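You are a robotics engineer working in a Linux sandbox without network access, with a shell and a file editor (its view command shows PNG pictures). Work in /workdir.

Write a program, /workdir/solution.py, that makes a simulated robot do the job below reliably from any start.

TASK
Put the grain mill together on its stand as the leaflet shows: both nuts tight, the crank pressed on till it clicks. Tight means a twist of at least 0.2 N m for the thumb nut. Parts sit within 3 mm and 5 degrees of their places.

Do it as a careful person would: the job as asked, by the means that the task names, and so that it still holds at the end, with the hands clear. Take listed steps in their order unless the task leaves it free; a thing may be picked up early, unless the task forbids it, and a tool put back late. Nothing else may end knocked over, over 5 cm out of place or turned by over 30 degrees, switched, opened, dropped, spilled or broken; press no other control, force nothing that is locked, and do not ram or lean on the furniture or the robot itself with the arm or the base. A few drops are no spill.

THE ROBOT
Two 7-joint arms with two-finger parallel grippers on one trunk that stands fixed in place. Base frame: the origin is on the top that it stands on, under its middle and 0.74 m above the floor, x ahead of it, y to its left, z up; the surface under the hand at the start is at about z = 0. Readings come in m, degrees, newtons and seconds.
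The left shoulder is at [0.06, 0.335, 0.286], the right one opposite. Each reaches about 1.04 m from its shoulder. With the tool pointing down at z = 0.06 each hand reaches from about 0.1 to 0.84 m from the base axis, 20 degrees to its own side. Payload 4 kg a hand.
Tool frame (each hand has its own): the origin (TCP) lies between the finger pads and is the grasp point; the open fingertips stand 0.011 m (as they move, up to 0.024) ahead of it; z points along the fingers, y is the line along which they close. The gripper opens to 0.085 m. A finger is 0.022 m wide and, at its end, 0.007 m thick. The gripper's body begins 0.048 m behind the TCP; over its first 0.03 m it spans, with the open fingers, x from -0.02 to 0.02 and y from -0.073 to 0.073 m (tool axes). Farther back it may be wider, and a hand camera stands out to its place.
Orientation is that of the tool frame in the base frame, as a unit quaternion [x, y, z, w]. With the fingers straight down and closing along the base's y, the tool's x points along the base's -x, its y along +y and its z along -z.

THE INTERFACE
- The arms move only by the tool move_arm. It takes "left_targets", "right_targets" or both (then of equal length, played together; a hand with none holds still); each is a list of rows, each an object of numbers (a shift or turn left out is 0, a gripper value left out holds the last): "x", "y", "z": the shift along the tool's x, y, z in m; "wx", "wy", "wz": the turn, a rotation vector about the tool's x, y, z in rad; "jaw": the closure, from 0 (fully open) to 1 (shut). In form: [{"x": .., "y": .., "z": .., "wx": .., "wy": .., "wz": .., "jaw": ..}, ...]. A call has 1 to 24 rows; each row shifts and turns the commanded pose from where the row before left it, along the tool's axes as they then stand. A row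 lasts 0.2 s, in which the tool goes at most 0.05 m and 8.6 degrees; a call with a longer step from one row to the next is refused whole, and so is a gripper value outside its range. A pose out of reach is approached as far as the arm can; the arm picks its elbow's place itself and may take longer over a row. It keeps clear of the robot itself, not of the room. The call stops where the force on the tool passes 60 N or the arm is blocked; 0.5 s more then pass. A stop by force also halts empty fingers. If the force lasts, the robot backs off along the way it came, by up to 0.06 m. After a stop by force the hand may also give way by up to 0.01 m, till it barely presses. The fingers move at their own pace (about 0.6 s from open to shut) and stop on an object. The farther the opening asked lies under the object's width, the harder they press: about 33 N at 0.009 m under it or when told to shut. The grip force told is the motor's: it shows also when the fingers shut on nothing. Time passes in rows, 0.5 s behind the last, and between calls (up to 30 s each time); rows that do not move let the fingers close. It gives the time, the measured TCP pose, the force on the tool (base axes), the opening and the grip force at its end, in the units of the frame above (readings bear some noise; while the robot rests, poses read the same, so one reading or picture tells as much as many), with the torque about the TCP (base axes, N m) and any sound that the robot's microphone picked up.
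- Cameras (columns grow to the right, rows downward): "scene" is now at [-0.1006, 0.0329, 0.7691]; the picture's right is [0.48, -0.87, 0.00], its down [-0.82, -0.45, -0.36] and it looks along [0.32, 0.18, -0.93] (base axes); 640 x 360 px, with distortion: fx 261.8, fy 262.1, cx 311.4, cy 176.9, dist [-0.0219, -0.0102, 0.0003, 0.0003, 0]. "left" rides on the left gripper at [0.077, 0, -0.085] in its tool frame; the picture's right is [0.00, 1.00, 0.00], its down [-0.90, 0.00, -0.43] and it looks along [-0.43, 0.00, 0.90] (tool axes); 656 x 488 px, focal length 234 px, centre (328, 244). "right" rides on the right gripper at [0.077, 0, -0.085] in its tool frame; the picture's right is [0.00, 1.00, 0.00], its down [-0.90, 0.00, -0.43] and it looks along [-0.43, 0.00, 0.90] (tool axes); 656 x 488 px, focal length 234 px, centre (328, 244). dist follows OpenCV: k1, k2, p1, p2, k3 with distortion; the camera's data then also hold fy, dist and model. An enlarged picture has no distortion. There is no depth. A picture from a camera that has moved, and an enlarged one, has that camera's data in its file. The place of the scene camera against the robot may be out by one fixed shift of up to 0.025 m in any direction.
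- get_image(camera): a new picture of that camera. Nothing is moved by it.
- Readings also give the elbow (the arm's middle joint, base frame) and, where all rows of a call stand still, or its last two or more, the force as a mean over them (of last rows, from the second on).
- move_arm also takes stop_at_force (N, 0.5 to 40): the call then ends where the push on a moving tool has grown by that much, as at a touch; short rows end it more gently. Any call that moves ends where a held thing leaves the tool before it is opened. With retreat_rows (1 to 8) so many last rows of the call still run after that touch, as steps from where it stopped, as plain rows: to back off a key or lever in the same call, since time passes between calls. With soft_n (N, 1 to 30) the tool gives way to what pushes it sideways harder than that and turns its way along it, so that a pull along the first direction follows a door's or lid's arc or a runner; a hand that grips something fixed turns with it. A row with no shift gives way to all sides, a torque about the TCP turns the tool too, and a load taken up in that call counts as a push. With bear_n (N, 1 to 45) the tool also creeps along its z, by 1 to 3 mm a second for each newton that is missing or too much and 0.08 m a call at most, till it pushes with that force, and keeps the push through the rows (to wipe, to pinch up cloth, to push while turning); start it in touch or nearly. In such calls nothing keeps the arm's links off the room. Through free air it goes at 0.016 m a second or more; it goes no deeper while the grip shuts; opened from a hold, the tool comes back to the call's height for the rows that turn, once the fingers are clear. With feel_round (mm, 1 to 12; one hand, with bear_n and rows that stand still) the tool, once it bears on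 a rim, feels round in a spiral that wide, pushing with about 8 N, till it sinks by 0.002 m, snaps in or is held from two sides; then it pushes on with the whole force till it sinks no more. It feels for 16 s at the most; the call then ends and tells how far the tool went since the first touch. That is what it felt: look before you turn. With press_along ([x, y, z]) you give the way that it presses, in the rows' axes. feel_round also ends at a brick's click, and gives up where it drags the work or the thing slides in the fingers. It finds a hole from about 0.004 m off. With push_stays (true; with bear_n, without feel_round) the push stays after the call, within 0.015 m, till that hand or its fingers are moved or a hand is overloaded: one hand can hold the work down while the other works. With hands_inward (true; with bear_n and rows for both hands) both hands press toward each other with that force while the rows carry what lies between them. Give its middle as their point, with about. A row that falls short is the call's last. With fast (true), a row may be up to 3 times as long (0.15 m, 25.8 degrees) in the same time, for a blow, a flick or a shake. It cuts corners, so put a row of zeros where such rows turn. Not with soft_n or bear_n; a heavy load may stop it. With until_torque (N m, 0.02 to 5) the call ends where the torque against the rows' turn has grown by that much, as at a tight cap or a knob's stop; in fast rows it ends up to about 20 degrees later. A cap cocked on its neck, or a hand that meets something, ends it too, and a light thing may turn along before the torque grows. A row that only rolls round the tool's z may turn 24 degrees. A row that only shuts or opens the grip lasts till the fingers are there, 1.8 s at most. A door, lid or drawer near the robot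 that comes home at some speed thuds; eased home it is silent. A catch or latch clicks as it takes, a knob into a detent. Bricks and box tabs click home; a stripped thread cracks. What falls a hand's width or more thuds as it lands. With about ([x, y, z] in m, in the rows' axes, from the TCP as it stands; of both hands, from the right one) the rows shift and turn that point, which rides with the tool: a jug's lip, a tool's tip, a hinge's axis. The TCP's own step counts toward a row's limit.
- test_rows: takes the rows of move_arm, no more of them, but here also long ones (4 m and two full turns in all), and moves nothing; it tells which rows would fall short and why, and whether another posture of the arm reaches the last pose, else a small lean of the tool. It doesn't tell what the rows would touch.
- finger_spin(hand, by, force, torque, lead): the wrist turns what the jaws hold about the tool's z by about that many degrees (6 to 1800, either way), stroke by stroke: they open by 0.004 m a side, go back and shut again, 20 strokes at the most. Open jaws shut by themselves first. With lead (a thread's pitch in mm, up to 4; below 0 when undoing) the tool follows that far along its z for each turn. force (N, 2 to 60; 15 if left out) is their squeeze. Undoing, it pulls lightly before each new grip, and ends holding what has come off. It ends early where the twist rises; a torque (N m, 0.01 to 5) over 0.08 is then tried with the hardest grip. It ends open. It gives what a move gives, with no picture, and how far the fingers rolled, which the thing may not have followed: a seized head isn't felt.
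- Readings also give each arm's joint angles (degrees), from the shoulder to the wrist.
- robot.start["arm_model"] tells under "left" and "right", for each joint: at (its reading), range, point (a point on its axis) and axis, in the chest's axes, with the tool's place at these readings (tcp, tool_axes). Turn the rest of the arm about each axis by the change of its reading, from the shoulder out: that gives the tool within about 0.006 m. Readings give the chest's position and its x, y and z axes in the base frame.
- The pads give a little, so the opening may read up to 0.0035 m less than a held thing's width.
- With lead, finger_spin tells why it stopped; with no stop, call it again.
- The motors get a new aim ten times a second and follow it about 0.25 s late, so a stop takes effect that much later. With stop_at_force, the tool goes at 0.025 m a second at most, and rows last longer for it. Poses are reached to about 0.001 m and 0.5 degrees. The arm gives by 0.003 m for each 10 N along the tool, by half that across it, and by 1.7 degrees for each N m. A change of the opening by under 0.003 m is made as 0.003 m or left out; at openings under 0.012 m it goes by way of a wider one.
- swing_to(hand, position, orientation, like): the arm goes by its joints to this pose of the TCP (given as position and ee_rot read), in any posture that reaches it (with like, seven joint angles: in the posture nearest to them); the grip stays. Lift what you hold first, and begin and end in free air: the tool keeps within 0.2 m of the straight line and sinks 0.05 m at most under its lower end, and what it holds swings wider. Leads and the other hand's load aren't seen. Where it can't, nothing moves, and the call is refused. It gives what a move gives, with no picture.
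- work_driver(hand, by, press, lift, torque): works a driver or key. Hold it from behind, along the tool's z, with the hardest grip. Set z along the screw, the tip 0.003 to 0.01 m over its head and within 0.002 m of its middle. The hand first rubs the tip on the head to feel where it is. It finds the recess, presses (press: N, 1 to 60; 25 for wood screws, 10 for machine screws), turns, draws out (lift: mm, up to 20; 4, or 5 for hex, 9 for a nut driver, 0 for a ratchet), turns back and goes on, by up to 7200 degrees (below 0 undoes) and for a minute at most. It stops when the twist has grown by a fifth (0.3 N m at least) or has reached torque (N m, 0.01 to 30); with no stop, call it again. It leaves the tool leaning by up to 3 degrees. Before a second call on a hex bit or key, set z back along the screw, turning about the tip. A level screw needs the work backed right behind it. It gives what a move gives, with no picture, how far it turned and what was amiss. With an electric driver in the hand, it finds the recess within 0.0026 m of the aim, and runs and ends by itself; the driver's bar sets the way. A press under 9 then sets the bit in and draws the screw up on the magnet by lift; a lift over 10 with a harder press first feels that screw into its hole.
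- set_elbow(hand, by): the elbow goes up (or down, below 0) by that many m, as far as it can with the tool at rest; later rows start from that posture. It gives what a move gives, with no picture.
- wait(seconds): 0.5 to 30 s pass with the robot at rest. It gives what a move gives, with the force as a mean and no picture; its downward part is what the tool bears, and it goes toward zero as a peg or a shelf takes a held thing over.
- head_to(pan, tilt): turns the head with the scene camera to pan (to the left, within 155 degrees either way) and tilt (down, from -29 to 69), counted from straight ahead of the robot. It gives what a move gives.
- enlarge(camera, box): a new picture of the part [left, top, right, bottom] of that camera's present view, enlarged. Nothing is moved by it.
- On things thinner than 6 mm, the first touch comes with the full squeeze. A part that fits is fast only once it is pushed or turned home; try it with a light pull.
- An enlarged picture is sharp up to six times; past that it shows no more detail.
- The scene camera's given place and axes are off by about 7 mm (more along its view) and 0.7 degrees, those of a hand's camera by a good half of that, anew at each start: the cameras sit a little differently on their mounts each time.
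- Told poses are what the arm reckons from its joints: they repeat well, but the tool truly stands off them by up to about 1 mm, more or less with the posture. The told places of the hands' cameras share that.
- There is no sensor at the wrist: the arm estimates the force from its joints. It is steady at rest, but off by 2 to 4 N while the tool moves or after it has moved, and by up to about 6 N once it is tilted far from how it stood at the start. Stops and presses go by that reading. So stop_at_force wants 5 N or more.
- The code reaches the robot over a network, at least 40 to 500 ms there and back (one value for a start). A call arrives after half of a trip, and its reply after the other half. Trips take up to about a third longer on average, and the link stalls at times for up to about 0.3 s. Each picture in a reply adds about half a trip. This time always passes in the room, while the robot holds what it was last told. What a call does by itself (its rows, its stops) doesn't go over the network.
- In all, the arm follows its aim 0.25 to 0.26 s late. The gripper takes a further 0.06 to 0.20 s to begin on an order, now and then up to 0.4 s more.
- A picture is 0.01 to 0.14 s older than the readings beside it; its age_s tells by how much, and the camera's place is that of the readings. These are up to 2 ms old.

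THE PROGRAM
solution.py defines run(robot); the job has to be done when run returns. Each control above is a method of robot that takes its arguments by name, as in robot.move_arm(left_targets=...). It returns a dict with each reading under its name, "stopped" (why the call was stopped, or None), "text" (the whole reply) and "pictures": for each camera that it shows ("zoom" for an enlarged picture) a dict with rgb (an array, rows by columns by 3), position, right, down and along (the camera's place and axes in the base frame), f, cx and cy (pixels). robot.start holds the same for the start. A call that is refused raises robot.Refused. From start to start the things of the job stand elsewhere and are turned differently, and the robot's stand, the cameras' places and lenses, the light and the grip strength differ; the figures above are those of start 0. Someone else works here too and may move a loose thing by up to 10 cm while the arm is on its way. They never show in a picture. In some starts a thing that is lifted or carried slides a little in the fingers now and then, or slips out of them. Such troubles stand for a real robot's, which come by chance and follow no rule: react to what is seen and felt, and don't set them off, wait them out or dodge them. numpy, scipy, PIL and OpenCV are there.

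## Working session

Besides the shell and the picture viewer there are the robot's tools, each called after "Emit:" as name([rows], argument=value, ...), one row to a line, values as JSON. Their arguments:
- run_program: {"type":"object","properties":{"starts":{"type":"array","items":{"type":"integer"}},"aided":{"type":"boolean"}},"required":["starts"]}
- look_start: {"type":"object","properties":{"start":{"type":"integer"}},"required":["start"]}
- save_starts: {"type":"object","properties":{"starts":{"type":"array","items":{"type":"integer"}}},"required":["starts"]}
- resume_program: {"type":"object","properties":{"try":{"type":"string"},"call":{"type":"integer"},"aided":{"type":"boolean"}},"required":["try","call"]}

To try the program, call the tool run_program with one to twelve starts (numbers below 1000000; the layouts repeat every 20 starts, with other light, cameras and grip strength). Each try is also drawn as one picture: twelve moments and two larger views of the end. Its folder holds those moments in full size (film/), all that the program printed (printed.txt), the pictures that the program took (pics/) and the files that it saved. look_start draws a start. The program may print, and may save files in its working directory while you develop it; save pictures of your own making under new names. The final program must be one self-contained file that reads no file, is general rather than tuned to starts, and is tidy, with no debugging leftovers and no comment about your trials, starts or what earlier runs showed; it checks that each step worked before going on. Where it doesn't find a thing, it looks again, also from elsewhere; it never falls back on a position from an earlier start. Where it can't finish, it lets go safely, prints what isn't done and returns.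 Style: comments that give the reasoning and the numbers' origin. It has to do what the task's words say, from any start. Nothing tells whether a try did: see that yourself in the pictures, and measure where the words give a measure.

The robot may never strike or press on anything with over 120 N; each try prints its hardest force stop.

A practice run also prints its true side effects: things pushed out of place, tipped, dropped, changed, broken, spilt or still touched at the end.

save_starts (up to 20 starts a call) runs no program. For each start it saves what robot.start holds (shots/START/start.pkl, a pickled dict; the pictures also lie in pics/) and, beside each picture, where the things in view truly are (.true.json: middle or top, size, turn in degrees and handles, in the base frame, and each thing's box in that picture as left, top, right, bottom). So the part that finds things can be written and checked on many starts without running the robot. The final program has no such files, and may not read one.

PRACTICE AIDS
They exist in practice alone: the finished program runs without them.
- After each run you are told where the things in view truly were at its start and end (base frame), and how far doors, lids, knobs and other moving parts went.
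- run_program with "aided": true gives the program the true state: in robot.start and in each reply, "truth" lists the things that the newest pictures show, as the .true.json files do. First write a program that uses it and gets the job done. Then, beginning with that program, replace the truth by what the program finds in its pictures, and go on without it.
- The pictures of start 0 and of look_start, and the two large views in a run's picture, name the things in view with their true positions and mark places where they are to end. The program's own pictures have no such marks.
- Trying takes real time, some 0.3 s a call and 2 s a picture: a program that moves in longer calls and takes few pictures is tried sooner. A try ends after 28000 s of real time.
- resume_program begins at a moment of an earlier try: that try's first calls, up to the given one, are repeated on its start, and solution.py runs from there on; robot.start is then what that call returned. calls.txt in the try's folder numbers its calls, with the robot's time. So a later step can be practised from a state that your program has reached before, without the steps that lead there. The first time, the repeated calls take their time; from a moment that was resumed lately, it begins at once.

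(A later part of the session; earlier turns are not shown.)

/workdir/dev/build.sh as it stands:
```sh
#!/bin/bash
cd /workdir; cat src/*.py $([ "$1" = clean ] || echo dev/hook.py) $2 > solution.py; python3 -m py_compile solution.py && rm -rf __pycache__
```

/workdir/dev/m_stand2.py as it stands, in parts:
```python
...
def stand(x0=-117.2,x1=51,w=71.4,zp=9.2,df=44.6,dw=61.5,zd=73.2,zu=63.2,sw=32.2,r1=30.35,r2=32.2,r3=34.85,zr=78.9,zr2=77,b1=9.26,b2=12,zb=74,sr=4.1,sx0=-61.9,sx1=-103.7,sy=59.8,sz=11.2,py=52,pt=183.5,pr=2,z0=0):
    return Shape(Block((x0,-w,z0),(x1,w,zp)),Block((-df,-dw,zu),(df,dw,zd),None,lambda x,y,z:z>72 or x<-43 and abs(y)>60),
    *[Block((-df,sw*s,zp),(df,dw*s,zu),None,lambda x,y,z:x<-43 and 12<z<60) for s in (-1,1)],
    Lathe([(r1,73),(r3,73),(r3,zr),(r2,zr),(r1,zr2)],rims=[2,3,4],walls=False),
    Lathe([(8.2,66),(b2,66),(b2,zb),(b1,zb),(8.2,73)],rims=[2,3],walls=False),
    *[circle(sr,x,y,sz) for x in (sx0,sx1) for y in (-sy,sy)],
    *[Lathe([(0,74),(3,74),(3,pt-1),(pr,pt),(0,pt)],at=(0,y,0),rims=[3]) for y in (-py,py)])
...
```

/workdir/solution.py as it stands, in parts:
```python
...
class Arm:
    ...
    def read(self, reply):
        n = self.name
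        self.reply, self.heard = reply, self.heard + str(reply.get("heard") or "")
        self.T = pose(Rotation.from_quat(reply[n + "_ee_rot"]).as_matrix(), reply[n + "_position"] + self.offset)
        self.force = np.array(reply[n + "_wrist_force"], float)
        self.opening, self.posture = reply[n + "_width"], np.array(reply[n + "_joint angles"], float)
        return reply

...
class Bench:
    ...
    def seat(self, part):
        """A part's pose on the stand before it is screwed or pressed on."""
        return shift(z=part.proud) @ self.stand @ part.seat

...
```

```bash
cd /workdir; tail -8 runs/025_start51/dev.txt | cut -c1-200 | sed 's/array//g; s/  */ /g'; grep -n "^def run" -A16 src/70_job.py; ls runs/025_start51/pics | tail -3
```

```text
[1247 3432] stop: row 10 (left hand): TOUCH by as muc | F [ 0.8 -0.6 2.1] z 232.1 {}
[1248 3434] pressed (15,) {} [381.3 99.9 231.6] F [-0.4 0.2 14.7]
[1249 3436] stop: None | F [-3.8 1.8 29.5] z 230.5 {'heard': 'snap'}
[1249 3436] pressed (30,) {} [381.6 100.2 230.5] F [-3.8 1.8 29.5]
[1250 3438] tamped crank 0.8
[1253 3440] fit inspect [ 1.8 -1. 0.4] [0.1 0.2 0.1] 0.80 v018 err [-0. 0.9 -0.2] lean 0.3/1
[1257 3448] judge [-4.1 2.1 0. ] [0. 0. 0.] 0.52 v019 err [-1. 0.6 -0.2] lean 0.0/0
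[1257 3448] recheck [-4.1 2.1 0. ] err [-1. 0.6 -0.2] lean 0.0/0
687:def run(robot):
688-    job = Job(robot)
689-    try:
690-        job.survey()
691-        for part in job.bench.parts:
692-            job.mount(part)
693-        job.recheck(job.bench.part("flour bin"))
694-    except (Mishap, robot.Refused) as mishap:
695-        print(f"Giving up: {mishap}.")
696-    job.finish()
697-    undone = [part.name for part in job.bench.parts if not part.done]
698-    print(f"Not done: {', '.join(undone)}." if undone else "The mill is together.")
1315_zoom.png
1319_zoom.json
1319_zoom.png
```

```bash
cd /workdir; dev/build.sh clean; grep -n -i -E "trial|start [0-9]|earlier run|\brun [0-9]|debug|todo|pickle|open\(|truth" solution.py | cut -c1-140; sed -n 1,32p solution.py; python3 -m pyflakes solution.py 2>&1 | head; awk '{ if (length($0)>160) n++ } END {print n+0, "lines over 160;", NR, "lines"}' solution.py
```

```text
import itertools
import re

import cv2
import numpy as np
from scipy import ndimage
from scipy.spatial.transform import Rotation

MM = 0.001
UP = np.array([0.0, 0.0, 1.0])


# ----------------------------------------------------------------------------------------------
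# Poses: 4 x 4 matrices, lengths in m, angles in degrees unless a name says otherwise
# ----------------------------------------------------------------------------------------------

def pose(rot=None, pos=(0.0, 0.0, 0.0)):
    T = np.eye(4)
    if rot is not None:
        T[:3, :3] = rot
    T[:3, 3] = pos
    return T


def shift(x=0.0, y=0.0, z=0.0):
    return pose(None, (x, y, z))


def exp_rot(rad):
    return cv2.Rodrigues(np.asarray(rad, float))[0]


python3.13: No module named pyflakes
0 lines over 160; 2167 lines
```

```bash
cd /workdir; python3 - <<'EOF'
p='/workdir/src/10_geom.py'; s=open(p).read()
s='''"""Puts the grain mill together on its stand, in the leaflet's order.

The hand cameras survey the bench and are set against the stand. Each part is known as a few blocks
and turned solids, and is found by fitting their edges to the pictures. For each part a hold is
planned that has room both where it lies and at its seat. The part is measured in the fingers, lined
up with the stand as seen from the same place, and lowered till it touches. Its height, a look, a
torque or a click then tells whether the step worked. A part that has been moved or has slipped out
is looked for and taken anew.
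"""
'''+s
open(p,'w').write(s)
EOF
dev/build.sh clean; cp solution.py dev/solution_026.py
```

```text
(no output)
```

Emit:
run_program(starts=[113,114,115,116,117,118,119,120,121,123])

```text
start 113: the program ran to its end; ended at 1697 s after 738 calls; force stops 0; side effects: none; picture: runs/026_start113/film.png
truly, at the start (base frame, m): flour bin middle [0.17, 0.102, 0.023], turned 132.0 degrees; bush middle [0.431, -0.051, 0.009], turned 109.0 degrees; spindle middle [0.38, -0.121, 0.081], turned -76.0 degrees; spacer middle [0.481, 0.075, 0.005], turned 170.0 degrees; cone burr middle [0.515, -0.232, 0.013], turned -130.0 degrees; burr housing middle [0.193, 0.282, 0.019], turned 62.0 degrees; ring burr middle [0.238, -0.071, 0.012], turned -53.0 degrees; hopper middle [0.469, 0.345, 0.023], turned -170.0 degrees; bridge middle [0.457, 0.195, 0.005], turned -71.0 degrees; bush middle [0.162, -0.057, 0.009], turned 139.0 degrees; setting ring middle [0.235, -0.187, 0.005], turned 87.0 degrees; thumb nut middle [0.283, 0.272, 0.007], turned -15.0 degrees; thumb nut middle [0.198, 0.007, 0.007], turned -15.0 degrees; crank middle [0.335, 0.274, 0.012], turned 92.0 degrees; grain mill leaflet middle [0.626, 0.033, 0.133], turned -86.0 degrees; spindle holder middle [0.38, -0.121, 0.015], turned -76.0 degrees
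truly, at the end (base frame, m): flour bin middle [0.37, 0.05, 0.033], turned -90.0 degrees; bush middle [0.38, 0.049, 0.169], turned 128.0 degrees; spindle middle [0.38, 0.049, 0.135], turned -60.0 degrees; spacer middle [0.38, 0.049, 0.094], turned 120.0 degrees; cone burr middle [0.38, 0.049, 0.111], turned -71.0 degrees; burr housing middle [0.38, 0.05, 0.093], turned 1.0 degrees; ring burr middle [0.38, 0.05, 0.112], turned 9.0 degrees; hopper middle [0.38, 0.049, 0.135], turned 151.0 degrees; bridge middle [0.381, 0.05, 0.163], turned -90.0 degrees; setting ring middle [0.38, 0.049, 0.183], turned 115.0 degrees; thumb nut middle [0.38, 0.102, 0.175], turned 27.0 degrees; thumb nut middle [0.38, -0.002, 0.175], turned -146.0 degrees; crank middle [0.38, 0.012, 0.207], turned -90.0 degrees; long bolt middle [0.265, 0.495, 0.083], turned -90.0 degrees; long bolt middle [0.31, 0.495, 0.083], turned -90.0 degrees; docker handle middle [0.422, 0.495, 0.078], turned -90.0 degrees
Trying anew: the jaws closed to 0 mm on the ring burr.
The mill is together.

start 114: the program ran to its end; ended at 1953 s after 742 calls; force stops 0; side effects: none; picture: runs/026_start114/film.png
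truly, at the start (base frame, m): flour bin middle [0.273, 0.314, 0.023], turned 75.0 degrees; bush middle [0.135, 0.234, 0.009], turned 34.0 degrees; spindle middle [0.351, -0.078, 0.081], turned -96.0 degrees; spacer middle [0.452, 0.178, 0.005], turned 180.0 degrees; cone burr middle [0.102, 0.02, 0.013], turned 140.0 degrees; burr housing middle [0.265, 0.437, 0.019], turned -149.0 degrees; ring burr middle [0.525, -0.142, 0.012], turned 159.0 degrees; hopper middle [0.385, 0.482, 0.023], turned 173.0 degrees; bridge middle [0.464, 0.293, 0.005], turned 52.0 degrees; bush middle [0.461, -0.083, 0.009], turned -14.0 degrees; setting ring middle [0.344, -0.198, 0.005], turned -157.0 degrees; thumb nut middle [0.217, 0.18, 0.007], turned 150.0 degrees; thumb nut middle [0.214, -0.135, 0.007], turned -85.0 degrees; crank middle [0.2, -0.006, 0.012], turned -41.0 degrees; spindle holder middle [0.351, -0.078, 0.015], turned -96.0 degrees; sieve frame middle [0.33, -0.285, 0.02], turned -90.0 degrees
truly, at the end (base frame, m): flour bin middle [0.37, 0.15, 0.033], turned -90.0 degrees; bush middle [0.381, 0.151, 0.169], turned 35.0 degrees; spindle middle [0.381, 0.151, 0.135], turned -60.0 degrees; cone burr middle [0.381, 0.151, 0.111], turned -49.0 degrees; burr housing middle [0.38, 0.15, 0.093], turned 141.0 degrees; ring burr middle [0.381, 0.15, 0.112], turned -151.0 degrees; hopper middle [0.381, 0.15, 0.135], turned 125.0 degrees; bridge middle [0.381, 0.15, 0.163], turned 90.0 degrees; bush middle [0.38, 0.151, 0.075], turned 18.0 degrees; setting ring middle [0.381, 0.151, 0.183], turned -176.0 degrees; thumb nut middle [0.38, 0.202, 0.175], turned -154.0 degrees; thumb nut middle [0.38, 0.098, 0.175], turned -172.0 degrees; crank middle [0.382, 0.115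, 0.207], turned -90.0 degrees; long bolt middle [0.265, 0.595, 0.083], turned -90.0 degrees; long bolt middle [0.31, 0.595, 0.083], turned -90.0 degrees; docker handle middle [0.422, 0.595, 0.078], turned -90.0 degrees
The mill is together.

start 115: the program ran to its end; ended at 1762 s after 729 calls; force stops 0; side effects: none; picture: runs/026_start115/film.png
truly, at the start (base frame, m): flour bin middle [0.298, 0.219, 0.023], turned -76.0 degrees; bush middle [0.23, -0.126, 0.009], turned 144.0 degrees; spindle middle [0.472, -0.172, 0.081], turned -88.0 degrees; spacer middle [0.403, -0.074, 0.005], turned -114.0 degrees; cone burr middle [0.139, -0.166, 0.013], turned 1.0 degrees; burr housing middle [0.31, 0.321, 0.019], turned -19.0 degrees; ring burr middle [0.373, -0.219, 0.012], turned -23.0 degrees; hopper middle [0.443, 0.24, 0.023], turned 20.0 degrees; bridge middle [0.13, 0.21, 0.005], turned -68.0 degrees; bush middle [0.456, -0.026, 0.009], turned 85.0 degrees; setting ring middle [0.284, -0.133, 0.005], turned 122.0 degrees; thumb nut middle [0.468, 0.033, 0.007], turned -131.0 degrees; thumb nut middle [0.302, -0.063, 0.007], turned 67.0 degrees; crank middle [0.167, 0.02, 0.012], turned -123.0 degrees; spindle holder middle [0.472, -0.172, 0.015], turned -88.0 degrees; grain mill leaflet middle [0.618, -0.014, 0.133], turned -90.0 degrees
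truly, at the end (base frame, m): flour bin middle [0.37, 0.05, 0.033], turned -90.0 degrees; bush middle [0.38, 0.05, 0.075], turned 164.0 degrees; spindle middle [0.381, 0.049, 0.135], turned -51.0 degrees; spacer middle [0.38, 0.05, 0.094], turned -124.0 degrees; cone burr middle [0.381, 0.05, 0.111], turned 147.0 degrees; burr housing middle [0.38, 0.05, 0.093], turned -59.0 degrees; ring burr middle [0.38, 0.049, 0.112], turned 78.0 degrees; hopper middle [0.381, 0.049, 0.135], turned 2.0 degrees; bridge middle [0.381, 0.05, 0.163], turned -90.0 degrees; bush middle [0.381, 0.049, 0.169], turned 65.0 degrees; setting ring middle [0.381, 0.049, 0.183], turned 142.0 degrees; thumb nut middle [0.38, -0.002, 0.175], turned 135.0 degrees; thumb nut middle [0.38, 0.102, 0.175], turned 134.0 degrees; crank middle [0.381, 0.013, 0.207], turned -90.0 degrees; long bolt middle [0.265, 0.495, 0.083], turned -90.0 degrees; long bolt middle [0.31, 0.495, 0.083], turned -90.0 degrees
The mill is together.

start 116: the program ran to its end; ended at 1991 s after 776 calls; force stops 0; side effects: none; picture: runs/026_start116/film.png
truly, at the start (base frame, m): flour bin middle [0.437, 0.227, 0.023], turned -32.0 degrees; bush middle [0.474, -0.292, 0.009], turned 113.0 degrees; spindle middle [0.394, -0.284, 0.081], turned -129.0 degrees; spacer middle [0.192, -0.074, 0.005], turned -168.0 degrees; cone burr middle [0.458, -0.186, 0.013], turned -2.0 degrees; burr housing middle [0.146, 0.018, 0.019], turned 151.0 degrees; ring burr middle [0.332, -0.184, 0.012], turned -20.0 degrees; hopper middle [0.159, 0.178, 0.023], turned -144.0 degrees; bridge middle [0.495, 0.076, 0.005], turned 102.0 degrees; bush middle [0.107, -0.098, 0.009], turned 100.0 degrees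; setting ring middle [0.398, 0.093, 0.005], turned -43.0 degrees; thumb nut middle [0.235, 0.036, 0.007], turned 135.0 degrees; thumb nut middle [0.499, -0.084, 0.007], turned 42.0 degrees; crank middle [0.209, -0.392, 0.012], turned -109.0 degrees; grain mill leaflet middle [0.634, -0.05, 0.133], turned -90.0 degrees; spindle holder middle [0.394, -0.284, 0.015], turned -129.0 degrees
truly, at the end (base frame, m): flour bin middle [0.37, -0.05, 0.033], turned -90.0 degrees; bush middle [0.38, -0.05, 0.075], turned 154.0 degrees; spindle middle [0.381, -0.05, 0.135], turned -100.0 degrees; spacer middle [0.381, -0.049, 0.094], turned 171.0 degrees; cone burr middle [0.381, -0.05, 0.111], turned -12.0 degrees; burr housing middle [0.38, -0.05, 0.093], turned -29.0 degrees; ring burr middle [0.38, -0.05, 0.112], turned -10.0 degrees; hopper middle [0.381, -0.05, 0.135], turned -173.0 degrees; bridge middle [0.381, -0.05, 0.163], turned 90.0 degrees; bush middle [0.381, -0.05, 0.169], turned 122.0 degrees; setting ring middle [0.381, -0.05, 0.183], turned -50.0 degrees; thumb nut middle [0.38, -0.102, 0.175], turned 24.0 degrees; thumb nut middle [0.38, 0.002, 0.175], turned 153.0 degrees; crank middle [0.381, -0.087, 0.207], turned -90.0 degrees; sieve frame middle [0.265, -0.605, 0.02], turned -90.0 degrees; long bolt middle [0.265, 0.395, 0.083], turned -90.0 degrees
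Trying anew: the lower bush isn't where it was seen.
The mill is together.

start 117: the program ran to its end; ended at 1695 s after 710 calls; force stops 0; side effects: none; picture: runs/026_start117/film.png
truly, at the start (base frame, m): flour bin middle [0.375, 0.197, 0.023], turned -120.0 degrees; bush middle [0.37, -0.266, 0.009], turned 102.0 degrees; spindle middle [0.428, -0.162, 0.081], turned -54.0 degrees; spacer middle [0.255, -0.05, 0.005], turned 179.0 degrees; cone burr middle [0.216, 0.084, 0.013], turned 171.0 degrees; burr housing middle [0.274, 0.306, 0.019], turned 95.0 degrees; ring burr middle [0.466, -0.071, 0.012], turned -72.0 degrees; hopper middle [0.396, 0.311, 0.023], turned -91.0 degrees; bridge middle [0.2, 0.183, 0.005], turned 137.0 degrees; bush middle [0.482, 0.03, 0.009], turned -1.0 degrees; setting ring middle [0.338, -0.201, 0.005], turned 179.0 degrees; thumb nut middle [0.389, -0.07, 0.007], turned -147.0 degrees; thumb nut middle [0.236, -0.212, 0.007], turned -80.0 degrees; crank middle [0.201, -0.133, 0.012], turned 169.0 degrees; grain mill leaflet middle [0.638, 0.137, 0.133], turned -91.0 degrees; spindle holder middle [0.428, -0.162, 0.015], turned -54.0 degrees
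truly, at the end (base frame, m): flour bin middle [0.37, 0.05, 0.033], turned -90.0 degrees; bush middle [0.38, 0.05, 0.075], turned 140.0 degrees; spindle middle [0.381, 0.05, 0.135], turned -31.0 degrees; spacer middle [0.381, 0.05, 0.094], turned -119.0 degrees; cone burr middle [0.381, 0.05, 0.111], turned -169.0 degrees; burr housing middle [0.381, 0.049, 0.093], turned 45.0 degrees; ring burr middle [0.38, 0.049, 0.112], turned -112.0 degrees; hopper middle [0.38, 0.049, 0.135], turned -150.0 degrees; bridge middle [0.381, 0.051, 0.163], turned 90.0 degrees; bush middle [0.381, 0.05, 0.169], turned 9.0 degrees; setting ring middle [0.381, 0.05, 0.183], turned -161.0 degrees; thumb nut middle [0.38, 0.102, 0.175], turned -61.0 degrees; thumb nut middle [0.38, -0.002, 0.175], turned -178.0 degrees; crank middle [0.381, 0.013, 0.207], turned -90.0 degrees; long bolt middle [0.265, 0.495, 0.083], turned -90.0 degrees; long bolt middle [0.31, 0.495, 0.083], turned -90.0 degrees
The mill is together.

start 118: the program ran to its end; ended at 2050 s after 797 calls; force stops 0; side effects: none; picture: runs/026_start118/film.png
truly, at the start (base frame, m): flour bin middle [0.223, 0.039, 0.023], turned 79.0 degrees; bush middle [0.478, 0.045, 0.009], turned 25.0 degrees; spindle middle [0.392, -0.12, 0.081], turned -90.0 degrees; spacer middle [0.198, 0.337, 0.005], turned 9.0 degrees; cone burr middle [0.471, -0.08, 0.013], turned -178.0 degrees; burr housing middle [0.239, 0.497, 0.019], turned 118.0 degrees; ring burr middle [0.151, -0.153, 0.012], turned -150.0 degrees; hopper middle [0.439, 0.415, 0.023], turned -37.0 degrees; bridge middle [0.451, 0.273, 0.005], turned -31.0 degrees; bush middle [0.494, 0.117, 0.009], turned 145.0 degrees; setting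 ring middle [0.397, -0.017, 0.005], turned -21.0 degrees; thumb nut middle [0.285, 0.418, 0.007], turned -128.0 degrees; thumb nut middle [0.266, 0.272, 0.007], turned 73.0 degrees; crank middle [0.256, -0.095, 0.012], turned -81.0 degrees; docker handle middle [0.422, 0.595, 0.078], turned -90.0 degrees; long bolt middle [0.31, 0.595, 0.083], turned -90.0 degrees
truly, at the end (base frame, m): flour bin middle [0.37, 0.149, 0.033], turned -90.0 degrees; bush middle [0.381, 0.15, 0.169], turned 26.0 degrees; spindle middle [0.38, 0.15, 0.135], turned -50.0 degrees; spacer middle [0.381, 0.151, 0.094], turned -80.0 degrees; cone burr middle [0.381, 0.15, 0.111], turned -98.0 degrees; burr housing middle [0.38, 0.15, 0.093], turned 27.0 degrees; ring burr middle [0.381, 0.15, 0.112], turned -172.0 degrees; hopper middle [0.382, 0.15, 0.135], turned -90.0 degrees; bridge middle [0.38, 0.15, 0.163], turned -91.0 degrees; bush middle [0.38, 0.15, 0.075], turned 135.0 degrees; setting ring middle [0.381, 0.15, 0.183], turned 0.0 degrees; thumb nut middle [0.38, 0.202, 0.175], turned -107.0 degrees; thumb nut middle [0.38, 0.098, 0.175], turned -72.0 degrees; crank middle [0.38, 0.114, 0.207], turned -90.0 degrees; long bolt middle [0.265, 0.595, 0.083], turned -90.0 degrees; long bolt middle [0.31, 0.595, 0.083], turned -90.0 degrees
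Trying anew: the lower bush isn't where it was seen.
Trying anew: the hand was stopped on its way to the spacer.
Trying anew: the right thumb nut slipped out.
The mill is together.

start 119: the program ran to its end; ended at 1837 s after 778 calls; force stops 0; side effects: none; picture: runs/026_start119/film.png
truly, at the start (base frame, m): flour bin middle [0.084, -0.219, 0.023], turned -73.0 degrees; bush middle [0.456, -0.2, 0.009], turned 42.0 degrees; spindle middle [0.385, -0.518, 0.081], turned -58.0 degrees; spacer middle [0.333, -0.639, 0.005], turned 152.0 degrees; cone burr middle [0.236, -0.647, 0.013], turned -39.0 degrees; burr housing middle [0.177, -0.376, 0.019], turned -148.0 degrees; ring burr middle [0.266, -0.507, 0.012], turned 101.0 degrees; hopper middle [0.482, 0.006, 0.023], turned 72.0 degrees; bridge middle [0.338, -0.098, 0.005], turned -29.0 degrees; bush middle [0.263, -0.229, 0.009], turned -104.0 degrees; setting ring middle [0.198, -0.545, 0.005], turned -43.0 degrees; thumb nut middle [0.362, -0.207, 0.007], turned -12.0 degrees; thumb nut middle [0.303, -0.567, 0.007], turned -83.0 degrees; crank middle [0.567, -0.575, 0.012], turned 145.0 degrees; docker handle middle [0.422, 0.095, 0.078], turned -90.0 degrees; long bolt middle [0.31, 0.095, 0.083], turned -90.0 degrees
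truly, at the end (base frame, m): flour bin middle [0.37, -0.35, 0.033], turned -90.0 degrees; bush middle [0.381, -0.351, 0.169], turned 20.0 degrees; spindle middle [0.381, -0.351, 0.135], turned -30.0 degrees; cone burr middle [0.381, -0.35, 0.111], turned -50.0 degrees; burr housing middle [0.38, -0.35, 0.093], turned -158.0 degrees; ring burr middle [0.381, -0.35, 0.112], turned 91.0 degrees; hopper middle [0.382, -0.351, 0.135], turned 73.0 degrees; bridge middle [0.381, -0.35, 0.163], turned -90.0 degrees; bush middle [0.381, -0.35, 0.075], turned -155.0 degrees; setting ring middle [0.381, -0.351, 0.183], turned 25.0 degrees; thumb nut middle [0.38, -0.402, 0.175], turned -160.0 degrees; thumb nut middle [0.38, -0.298, 0.175], turned 20.0 degrees; crank middle [0.381, -0.388, 0.207], turned -90.0 degrees; spindle holder middle [0.385, -0.518, 0.015], turned -58.0 degrees; sieve frame middle [0.33, -0.785, 0.02], turned -90.0 degrees
Trying anew: the spacer isn't where it was seen.
The mill is together.

start 120: the program ran to its end; ended at 2207 s after 871 calls; force stops 0; side effects: none; picture: runs/026_start120/film.png
truly, at the start (base frame, m): flour bin middle [0.141, 0.197, 0.023], turned -94.0 degrees; bush middle [0.184, -0.13, 0.009], turned -147.0 degrees; spindle middle [0.428, -0.196, 0.081], turned -81.0 degrees; spacer middle [0.243, 0.024, 0.005], turned 146.0 degrees; cone burr middle [0.466, 0.107, 0.013], turned 19.0 degrees; burr housing middle [0.306, 0.397, 0.019], turned 127.0 degrees; ring burr middle [0.168, -0.016, 0.012], turned 163.0 degrees; hopper middle [0.433, 0.307, 0.023], turned -106.0 degrees; bridge middle [0.296, 0.163, 0.005], turned -6.0 degrees; bush middle [0.107, -0.155, 0.009], turned -170.0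 degrees; setting ring middle [0.315, -0.223, 0.005], turned 7.0 degrees; thumb nut middle [0.477, 0.028, 0.007], turned -168.0 degrees; thumb nut middle [0.244, -0.126, 0.007], turned 91.0 degrees; crank middle [0.429, -0.084, 0.012], turned -120.0 degrees; grain mill leaflet middle [0.613, 0.031, 0.133], turned -89.0 degrees; spindle holder middle [0.428, -0.196, 0.015], turned -81.0 degrees
truly, at the end (base frame, m): flour bin middle [0.37, 0.051, 0.033], turned -90.0 degrees; spindle middle [0.381, 0.049, 0.135], turned -49.0 degrees; spacer middle [0.381, 0.049, 0.094], turned 146.0 degrees; cone burr middle [0.381, 0.049, 0.111], turned -51.0 degrees; burr housing middle [0.38, 0.05, 0.093], turned 67.0 degrees; ring burr middle [0.381, 0.05, 0.112], turned -137.0 degrees; hopper middle [0.381, 0.049, 0.135], turned -135.0 degrees; bridge middle [0.381, 0.05, 0.163], turned -90.0 degrees; bush middle [0.381, 0.049, 0.169], turned -145.0 degrees; setting ring middle [0.381, 0.049, 0.183], turned 40.0 degrees; thumb nut middle [0.38, 0.102, 0.175], turned -64.0 degrees; thumb nut middle [0.38, -0.002, 0.175], turned 1.0 degrees; crank middle [0.381, 0.011, 0.207], turned -90.0 degrees; long bolt middle [0.265, 0.495, 0.083], turned -90.0 degrees; long bolt middle [0.31, 0.495, 0.083], turned -90.0 degrees; docker handle middle [0.422, 0.495, 0.078], turned -90.0 degrees
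Trying anew: the lower bush slipped out.
Trying anew: the upper bush slipped out.
Trying anew: the crank slipped out.
The mill is together.

start 121: the program ran to its end; ended at 1600 s after 711 calls; force stops 0; side effects: none; picture: runs/026_start121/film.png
truly, at the start (base frame, m): flour bin middle [0.222, 0.188, 0.023], turned 174.0 degrees; bush middle [0.311, -0.138, 0.009], turned -89.0 degrees; spindle middle [0.438, -0.241, 0.081], turned -104.0 degrees; spacer middle [0.21, -0.022, 0.005], turned -13.0 degrees; cone burr middle [0.187, 0.091, 0.013], turned 179.0 degrees; burr housing middle [0.189, 0.319, 0.019], turned 107.0 degrees; ring burr middle [0.22, -0.199, 0.012], turned -78.0 degrees; hopper middle [0.399, 0.2, 0.023], turned 76.0 degrees; bridge middle [0.392, 0.349, 0.005], turned -125.0 degrees; bush middle [0.392, -0.154, 0.009], turned 18.0 degrees; setting ring middle [0.116, 0.066, 0.005], turned 96.0 degrees; thumb nut middle [0.385, -0.078, 0.007], turned 128.0 degrees; thumb nut middle [0.444, -0.086, 0.007], turned 160.0 degrees; crank middle [0.227, -0.099, 0.012], turned 135.0 degrees; grain mill leaflet middle [0.631, 0.043, 0.133], turned -89.0 degrees; spindle holder middle [0.438, -0.241, 0.015], turned -104.0 degrees
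truly, at the end (base frame, m): flour bin middle [0.37, 0.05, 0.033], turned -90.0 degrees; bush middle [0.38, 0.05, 0.075], turned -68.0 degrees; spindle middle [0.381, 0.05, 0.135], turned -69.0 degrees; spacer middle [0.381, 0.05, 0.094], turned 57.0 degrees; cone burr middle [0.381, 0.05, 0.111], turned -160.0 degrees; burr housing middle [0.38, 0.05, 0.093], turned 13.0 degrees; ring burr middle [0.381, 0.05, 0.112], turned 33.0 degrees; hopper middle [0.381, 0.05, 0.135], turned 68.0 degrees; bridge middle [0.381, 0.051, 0.163], turned -90.0 degrees; bush middle [0.381, 0.05, 0.169], turned 36.0 degrees; setting ring middle [0.381, 0.05, 0.183], turned 64.0 degrees; thumb nut middle [0.38, 0.102, 0.175], turned -161.0 degrees; thumb nut middle [0.38, -0.002, 0.175], turned 64.0 degrees; crank middle [0.381, 0.013, 0.207], turned -89.0 degrees; long bolt middle [0.265, 0.495, 0.083], turned -90.0 degrees; long bolt middle [0.31, 0.495, 0.083], turned -90.0 degrees
The mill is together.

start 123: the program ran to its end; ended at 1596 s after 723 calls; force stops 0; side effects: none; picture: runs/026_start123/film.png
truly, at the start (base frame, m): flour bin middle [0.165, 0.212, 0.023], turned -99.0 degrees; bush middle [0.332, 0.16, 0.009], turned -38.0 degrees; spindle middle [0.426, -0.158, 0.081], turned -94.0 degrees; spacer middle [0.22, 0.035, 0.005], turned 121.0 degrees; cone burr middle [0.138, -0.053, 0.013], turned 36.0 degrees; burr housing middle [0.196, 0.307, 0.019], turned 111.0 degrees; ring burr middle [0.397, -0.283, 0.012], turned 178.0 degrees; hopper middle [0.351, 0.366, 0.023], turned 74.0 degrees; bridge middle [0.48, 0.215, 0.005], turned -90.0 degrees; bush middle [0.327, -0.304, 0.009], turned -177.0 degrees; setting ring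 middle [0.134, 0.045, 0.005], turned 27.0 degrees; thumb nut middle [0.356, 0.208, 0.007], turned 8.0 degrees; thumb nut middle [0.288, 0.221, 0.007], turned 49.0 degrees; crank middle [0.235, -0.139, 0.012], turned 12.0 degrees; grain mill leaflet middle [0.614, 0.093, 0.133], turned -89.0 degrees; spindle holder middle [0.426, -0.158, 0.015], turned -94.0 degrees
truly, at the end (base frame, m): flour bin middle [0.37, 0.05, 0.033], turned -90.0 degrees; bush middle [0.381, 0.049, 0.169], turned -57.0 degrees; spindle middle [0.381, 0.05, 0.135], turned -69.0 degrees; spacer middle [0.381, 0.05, 0.094], turned 161.0 degrees; cone burr middle [0.381, 0.05, 0.111], turned -144.0 degrees; burr housing middle [0.38, 0.049, 0.093], turned 40.0 degrees; ring burr middle [0.381, 0.049, 0.112], turned -82.0 degrees; hopper middle [0.381, 0.048, 0.135], turned 73.0 degrees; bridge middle [0.38, 0.05, 0.163], turned -90.0 degrees; bush middle [0.38, 0.05, 0.075], turned -78.0 degrees; setting ring middle [0.381, 0.049, 0.183], turned 6.0 degrees; thumb nut middle [0.38, 0.102, 0.175], turned 60.0 degrees; thumb nut middle [0.38, -0.002, 0.175], turned -75.0 degrees; crank middle [0.381, 0.012, 0.207], turned -89.0 degrees; long bolt middle [0.265, 0.495, 0.083], turned -90.0 degrees; long bolt middle [0.31, 0.495, 0.083], turned -90.0 degrees
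The mill is together.
```

```bash
cd /workdir; cmp solution.py dev/solution_026.py && echo same; ls runs/026_start118 runs/026_start118/film | head -30 | tr '\n' ' '; python3 - <<'EOF'
from PIL import Image
import glob
print(Image.open('/workdir/runs/026_start118/film.png').size)
ims=[]
for r in sorted(glob.glob('/workdir/runs/026_start*')):
    z=sorted(glob.glob(r+'/pics/*_zoom.png'),key=lambda f:int(f.split('/')[-1].split('_')[0]))
    ims+= [Image.open(z[-2]).convert('RGB').resize((262,195)),Image.open(z[-1]).convert('RGB').resize((262,195))]
W=Image.new('RGB',(262*5,195*4))
for i,im in enumerate(ims): k=i//2; W.paste(im,(262*(k%5),195*(2*(k//5)+i%2)))
W.save('/tmp/a.png')
EOF
```

```text
same
runs/026_start118: calls.txt film film.png pics printed.txt solution.py  runs/026_start118/film: 00_0s.png 01_84s.png 02_143s.png 03_235s.png 04_357s.png 05_449s.png 06_621s.png 07_766s.png 08_1091s.png 09_1614s.png 10_1789s.png 11_2050s.png (1280, 1000)
```

View /workdir/runs/026_start120/film.png

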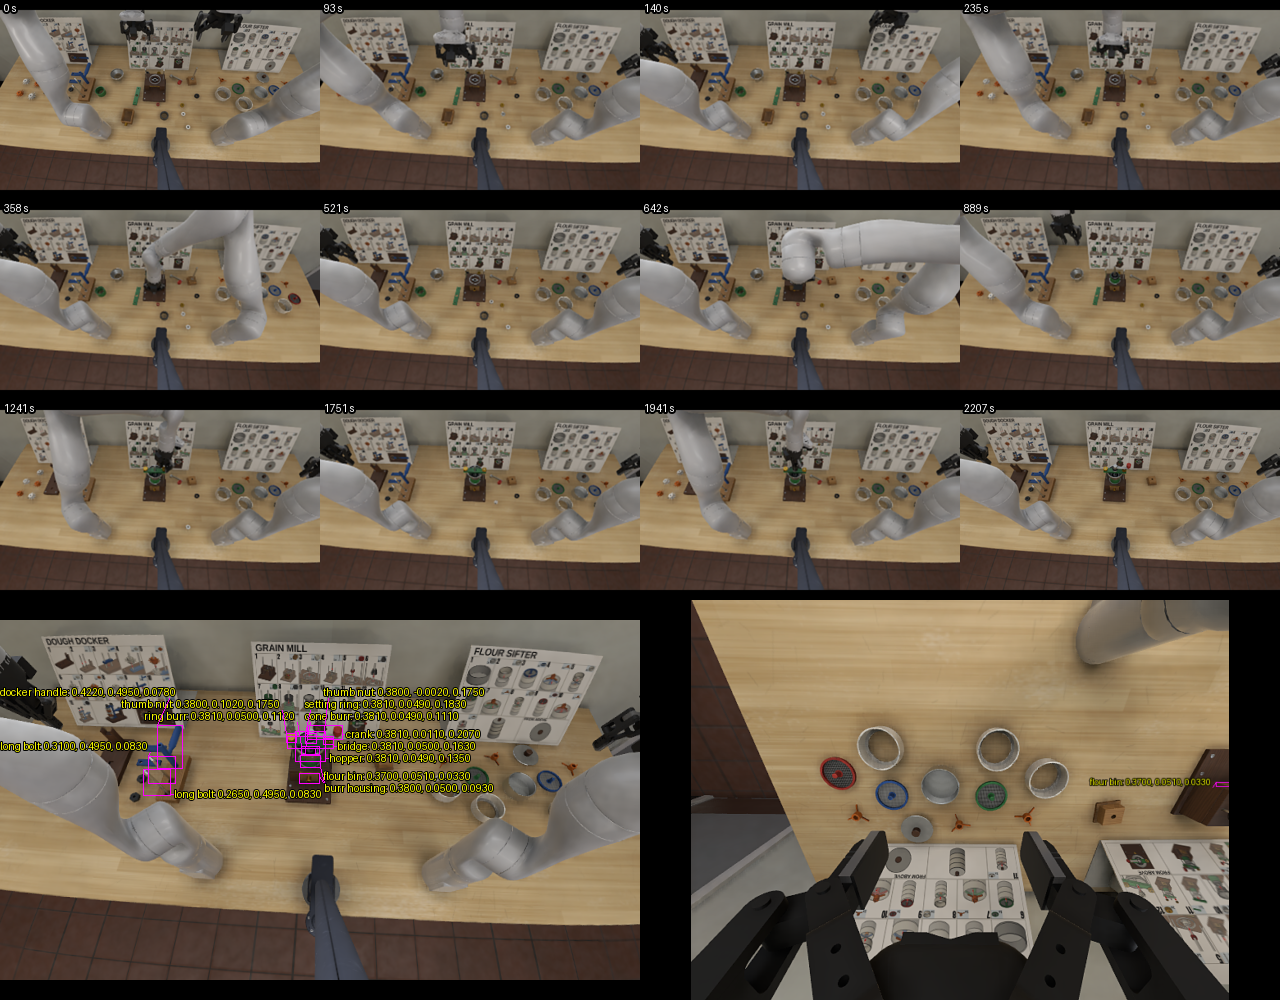

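```bash
cd /workdir && cmp solution.py dev/solution_026.py && echo same && wc -l solution.py && python -c "import ast;ast.parse(open('solution.py').read());print('parses')" && grep -nE "open\(|pickle|truth|imwrite|\.save\(|np\.load|start [0-9]+|trial|DEBUG" solution.py | head -20; ls -la /tmp/a.png; for d in runs/026_*; do echo "== $d"; tail -n 3 $d/printed.txt; done
```

```text
same
2176 solution.py
parses
-rw-r--r-- 1 agent agent 1272131 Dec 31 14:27 /tmp/a.png
== runs/026_start113
Trying anew: the jaws closed to 0 mm on the ring burr.
The mill is together.
== runs/026_start114
The mill is together.
== runs/026_start115
The mill is together.
== runs/026_start116
Trying anew: the lower bush isn't where it was seen.
The mill is together.
== runs/026_start117
The mill is together.
== runs/026_start118
Trying anew: the hand was stopped on its way to the spacer.
Trying anew: the right thumb nut slipped out.
The mill is together.
== runs/026_start119
Trying anew: the spacer isn't where it was seen.
The mill is together.
== runs/026_start120
Trying anew: the upper bush slipped out.
Trying anew: the crank slipped out.
The mill is together.
== runs/026_start121
The mill is together.
== runs/026_start123
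The mill is together.
```

View /tmp/a.png

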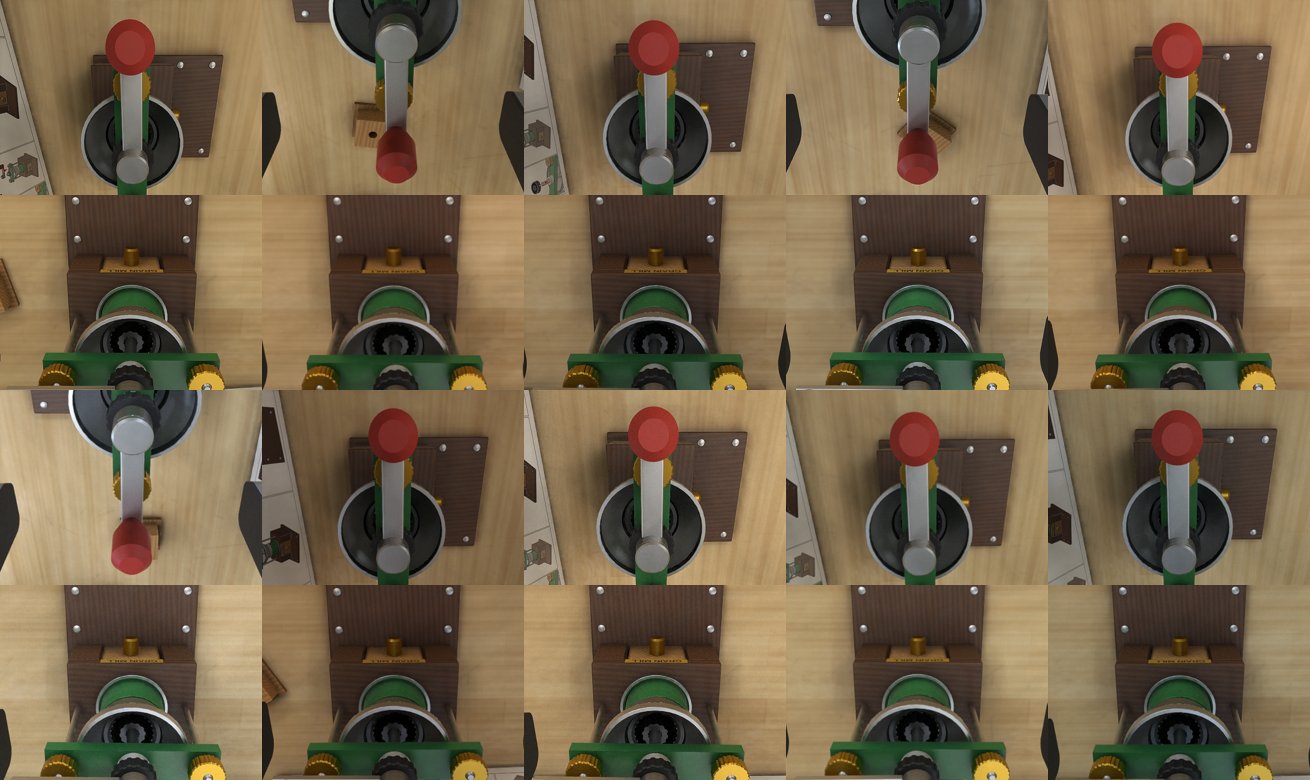

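```bash
cd /workdir && for d in runs/026_*; do echo "== $d"; cat $d/printed.txt; echo "  clicks: $(grep -ci click $d/calls.txt)  thuds: $(grep -ci thud $d/calls.txt)"; done; ls runs/026_start113; grep -n -i "click" solution.py | head -20
```

```text
== runs/026_start113
Trying anew: the jaws closed to 0 mm on the ring burr.
The mill is together.
  clicks: 0  thuds: 0
== runs/026_start114
The mill is together.
  clicks: 0  thuds: 0
== runs/026_start115
The mill is together.
  clicks: 0  thuds: 0
== runs/026_start116
Trying anew: the lower bush isn't where it was seen.
The mill is together.
  clicks: 0  thuds: 0
== runs/026_start117
The mill is together.
  clicks: 0  thuds: 0
== runs/026_start118
Trying anew: the lower bush isn't where it was seen.
Trying anew: the hand was stopped on its way to the spacer.
Trying anew: the right thumb nut slipped out.
The mill is together.
  clicks: 0  thuds: 0
== runs/026_start119
Trying anew: the spacer isn't where it was seen.
The mill is together.
  clicks: 0  thuds: 0
== runs/026_start120
Trying anew: the lower bush slipped out.
Trying anew: the upper bush slipped out.
Trying anew: the crank slipped out.
The mill is together.
  clicks: 0  thuds: 0
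== runs/026_start121
The mill is together.
  clicks: 0  thuds: 0
== runs/026_start123
The mill is together.
  clicks: 0  thuds: 0
calls.txt
film
film.png
pics
printed.txt
solution.py
7:torque or a click then tells whether the step worked. A part that has been moved or has slipped out
2078:    def click_on(self, crank):
2079:        """Press the crank's hub down with the shut fingers till it clicks."""
2081:            return high < SEATED and any(re.search("snap|click", arm.heard) for arm in self.arms)
2087:            raise Mishap("the crank hasn't clicked home")
2123:        make_fast = {BIN: self.push_home, BUSH: self.press_in, NUT: self.tighten, CRANK: self.click_on}.get(part.shape)
```

```bash
cd /workdir && sed -n 2040,2176p solution.py; head -5 runs/026_start113/calls.txt; grep -n "heard" solution.py
```

```text
        the bridge settles under them."""
        other = next(p for p in self.bench.parts if p.shape is NUT and p is not nut)
        if not other.mounted:
            self.spin(nut, (nut.T[2, 3] - nut.seat[2, 3] - PITCH) / PITCH * 360)
            return
        torques = []
        for one in [nut, other] * 5:
            torques.append(self.spin(one, 4000))
            if len(torques) >= 6 and min(torques[-2:]) > 1.2 * TIGHT:
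                nut.done = other.done = True
                return
        raise Mishap("the nuts don't come tight")

    def tamp(self, part, top, opening, is_home):
        """Press on a part's top (mm over its underside) with the fingertips, harder each time, till
        is_home(its height over the seat). Gives the arm and that height."""
        home = self.bench.stand @ part.seat @ shift(z=top * MM + tip_ahead(opening))
        arm, T = self.approach(part, [home @ turn("z", yaw) @ DOWN for yaw in range(0, 360, 30)], opening)
        arm.move(shift(z=15 * MM) @ T)
        arm.move(shift(z=-3 * MM) @ T, pace=2 * MM, stop_at_force=TOUCH)
        for force in (15, 30, 38, 45):
            self.press(arm, force)
            high = arm.T[2, 3] - T[2, 3]
            if is_home(high):
                break
        arm.move(shift(z=45 * MM) @ T)
        return arm, high

    def press_in(self, bush):
        """A tight bush may have slid up between the pads; the fingertips tell its true height. They
        open enough to pass the spindle."""
        _, high = self.tamp(bush, 18, 15 * MM, lambda high: high < HOME)
        if not -5 * MM < high < SEATED:     # with no bush there, the tips would go 10 mm lower
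            bush.mounted = False
            bush.lose(bush.T)
            raise Mishap(f"the {bush} stands {high / MM:.0f} mm over its seat")
        bush.done = True

    def click_on(self, crank):
        """Press the crank's hub down with the shut fingers till it clicks."""
        def is_home(high):
            return high < SEATED and any(re.search("snap|click", arm.heard) for arm in self.arms)

        seat = self.bench.stand @ crank.seat
        arm, high = self.tamp(crank, 17.5, 0, is_home)
        arm.jaw(FULL_OPENING)
        if not (is_home(high) and self.inspect(arm, crank, seat)):
            raise Mishap("the crank hasn't clicked home")
        crank.T, crank.done = seat, True

    # ---- the steps

    def bring(self, part):
        """Move a part onto the stand, or one step nearer to that."""
        bench = self.bench
        for arm in self.arms:
            if arm.grasp:
                self.put_back(arm)
        for lost in [p for p in bench.parts if p.T is None and (p is part or p.last is not None)]:
            self.search(lost)
        if part.gates and part.is_at(bench.seat(part), LOOKS_SEATED + part.proud):
            part.T, part.mounted = bench.seat(part), True
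            return
        if part.shape is BIN and self.set_aside(bench.in_the_lane()):
            return
        plan, rest = bench.route(part)
        if not plan:
            neighbours = sorted((p for p in bench.loose() if p is not part), key=lambda p: apart(p.T, part.T)[0])
            if not self.set_aside(p for p in neighbours if apart(p.T, part.T)[0] < 0.15):
                bench.barred.clear()
                part.doubt()
                raise Mishap(f"no hand has room to take the {part}")
            return
        self.take(part, plan)
        if rest:
            self.set_down(plan.arm, plan.places, plan.grip, rest)
        else:
            for arm in self.arms:
                arm.heard = ""
            part.T = self.put_on(part, plan) if part.gates else self.slide_in(part, plan)
            part.mounted = True

    def mount(self, part):
        make_fast = {BIN: self.push_home, BUSH: self.press_in, NUT: self.tighten, CRANK: self.click_on}.get(part.shape)
        mishaps, self.cleared = [], []
        for _ in range(50):
            try:
                if not part.mounted:
                    self.bring(part)
                elif make_fast:
                    return make_fast(part)
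                else:
                    part.done = True
                    return
            except (Mishap, self.robot.Refused) as mishap:
                mishaps.append(str(mishap))
                if mishaps.count(str(mishap)) > (15 if isinstance(mishap, Slip) else 4):
                    raise
                print(f"Trying anew: {mishap}.")
        raise Mishap(f"the {part} doesn't go on")

    def recheck(self, flour_bin):
        """The bin is the one part that nothing holds in its place, so a knock may have moved it since."""
        seat = self.bench.seat(flour_bin)
        arm = self.arm_for(seat[:3, 3])
        if self.hover(arm, *apply(seat, (-0.1, 0, 0.29))):
            flour_bin.T, _ = flour_bin.rest.judge(arm.look_at(BIN, seat, 15 * MM), seat, 15 * MM, self.mill(flour_bin), spin=2)
            if (inv(seat) @ flour_bin.T)[0, 3] < -1.5 * MM:
                flour_bin.done = False
                self.mount(flour_bin)

    def finish(self):
        """Let go of whatever is still held, and take the hands away."""
        for arm in self.arms:
            try:
                if arm.grasp:
                    self.put_back(arm)
            except (Mishap, self.robot.Refused):
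                if arm.grasp:
                    # With no free spot in reach, it is lowered onto whatever is under it.
                    arm.move(shift(z=-arm.aim[2, 3]) @ arm.aim, pace=4 * MM, stop_at_force=TOUCH)
                    self.let_go(arm)
            self.park(arm)


def run(robot):
    job = Job(robot)
    try:
        job.survey()
        for part in job.bench.parts:
            job.mount(part)
        job.recheck(job.bench.part("flour bin"))
    except (Mishap, robot.Refused) as mishap:
        print(f"Giving up: {mishap}.")
    job.finish()
    undone = [part.name for part in job.bench.parts if not part.done]
    print(f"Not done: {', '.join(undone)}." if undone else "The mill is together.")
1 14.2 s swing_to
2 28.6 s swing_to
3 29.4 s move_arm
4 30.5 s wait
5 30.6 s enlarge
721:        self.heard = ""
733:        self.reply, self.heard = reply, self.heard + str(reply.get("heard") or "")
2081:            return high < SEATED and any(re.search("snap|click", arm.heard) for arm in self.arms)
2118:                arm.heard = ""
```

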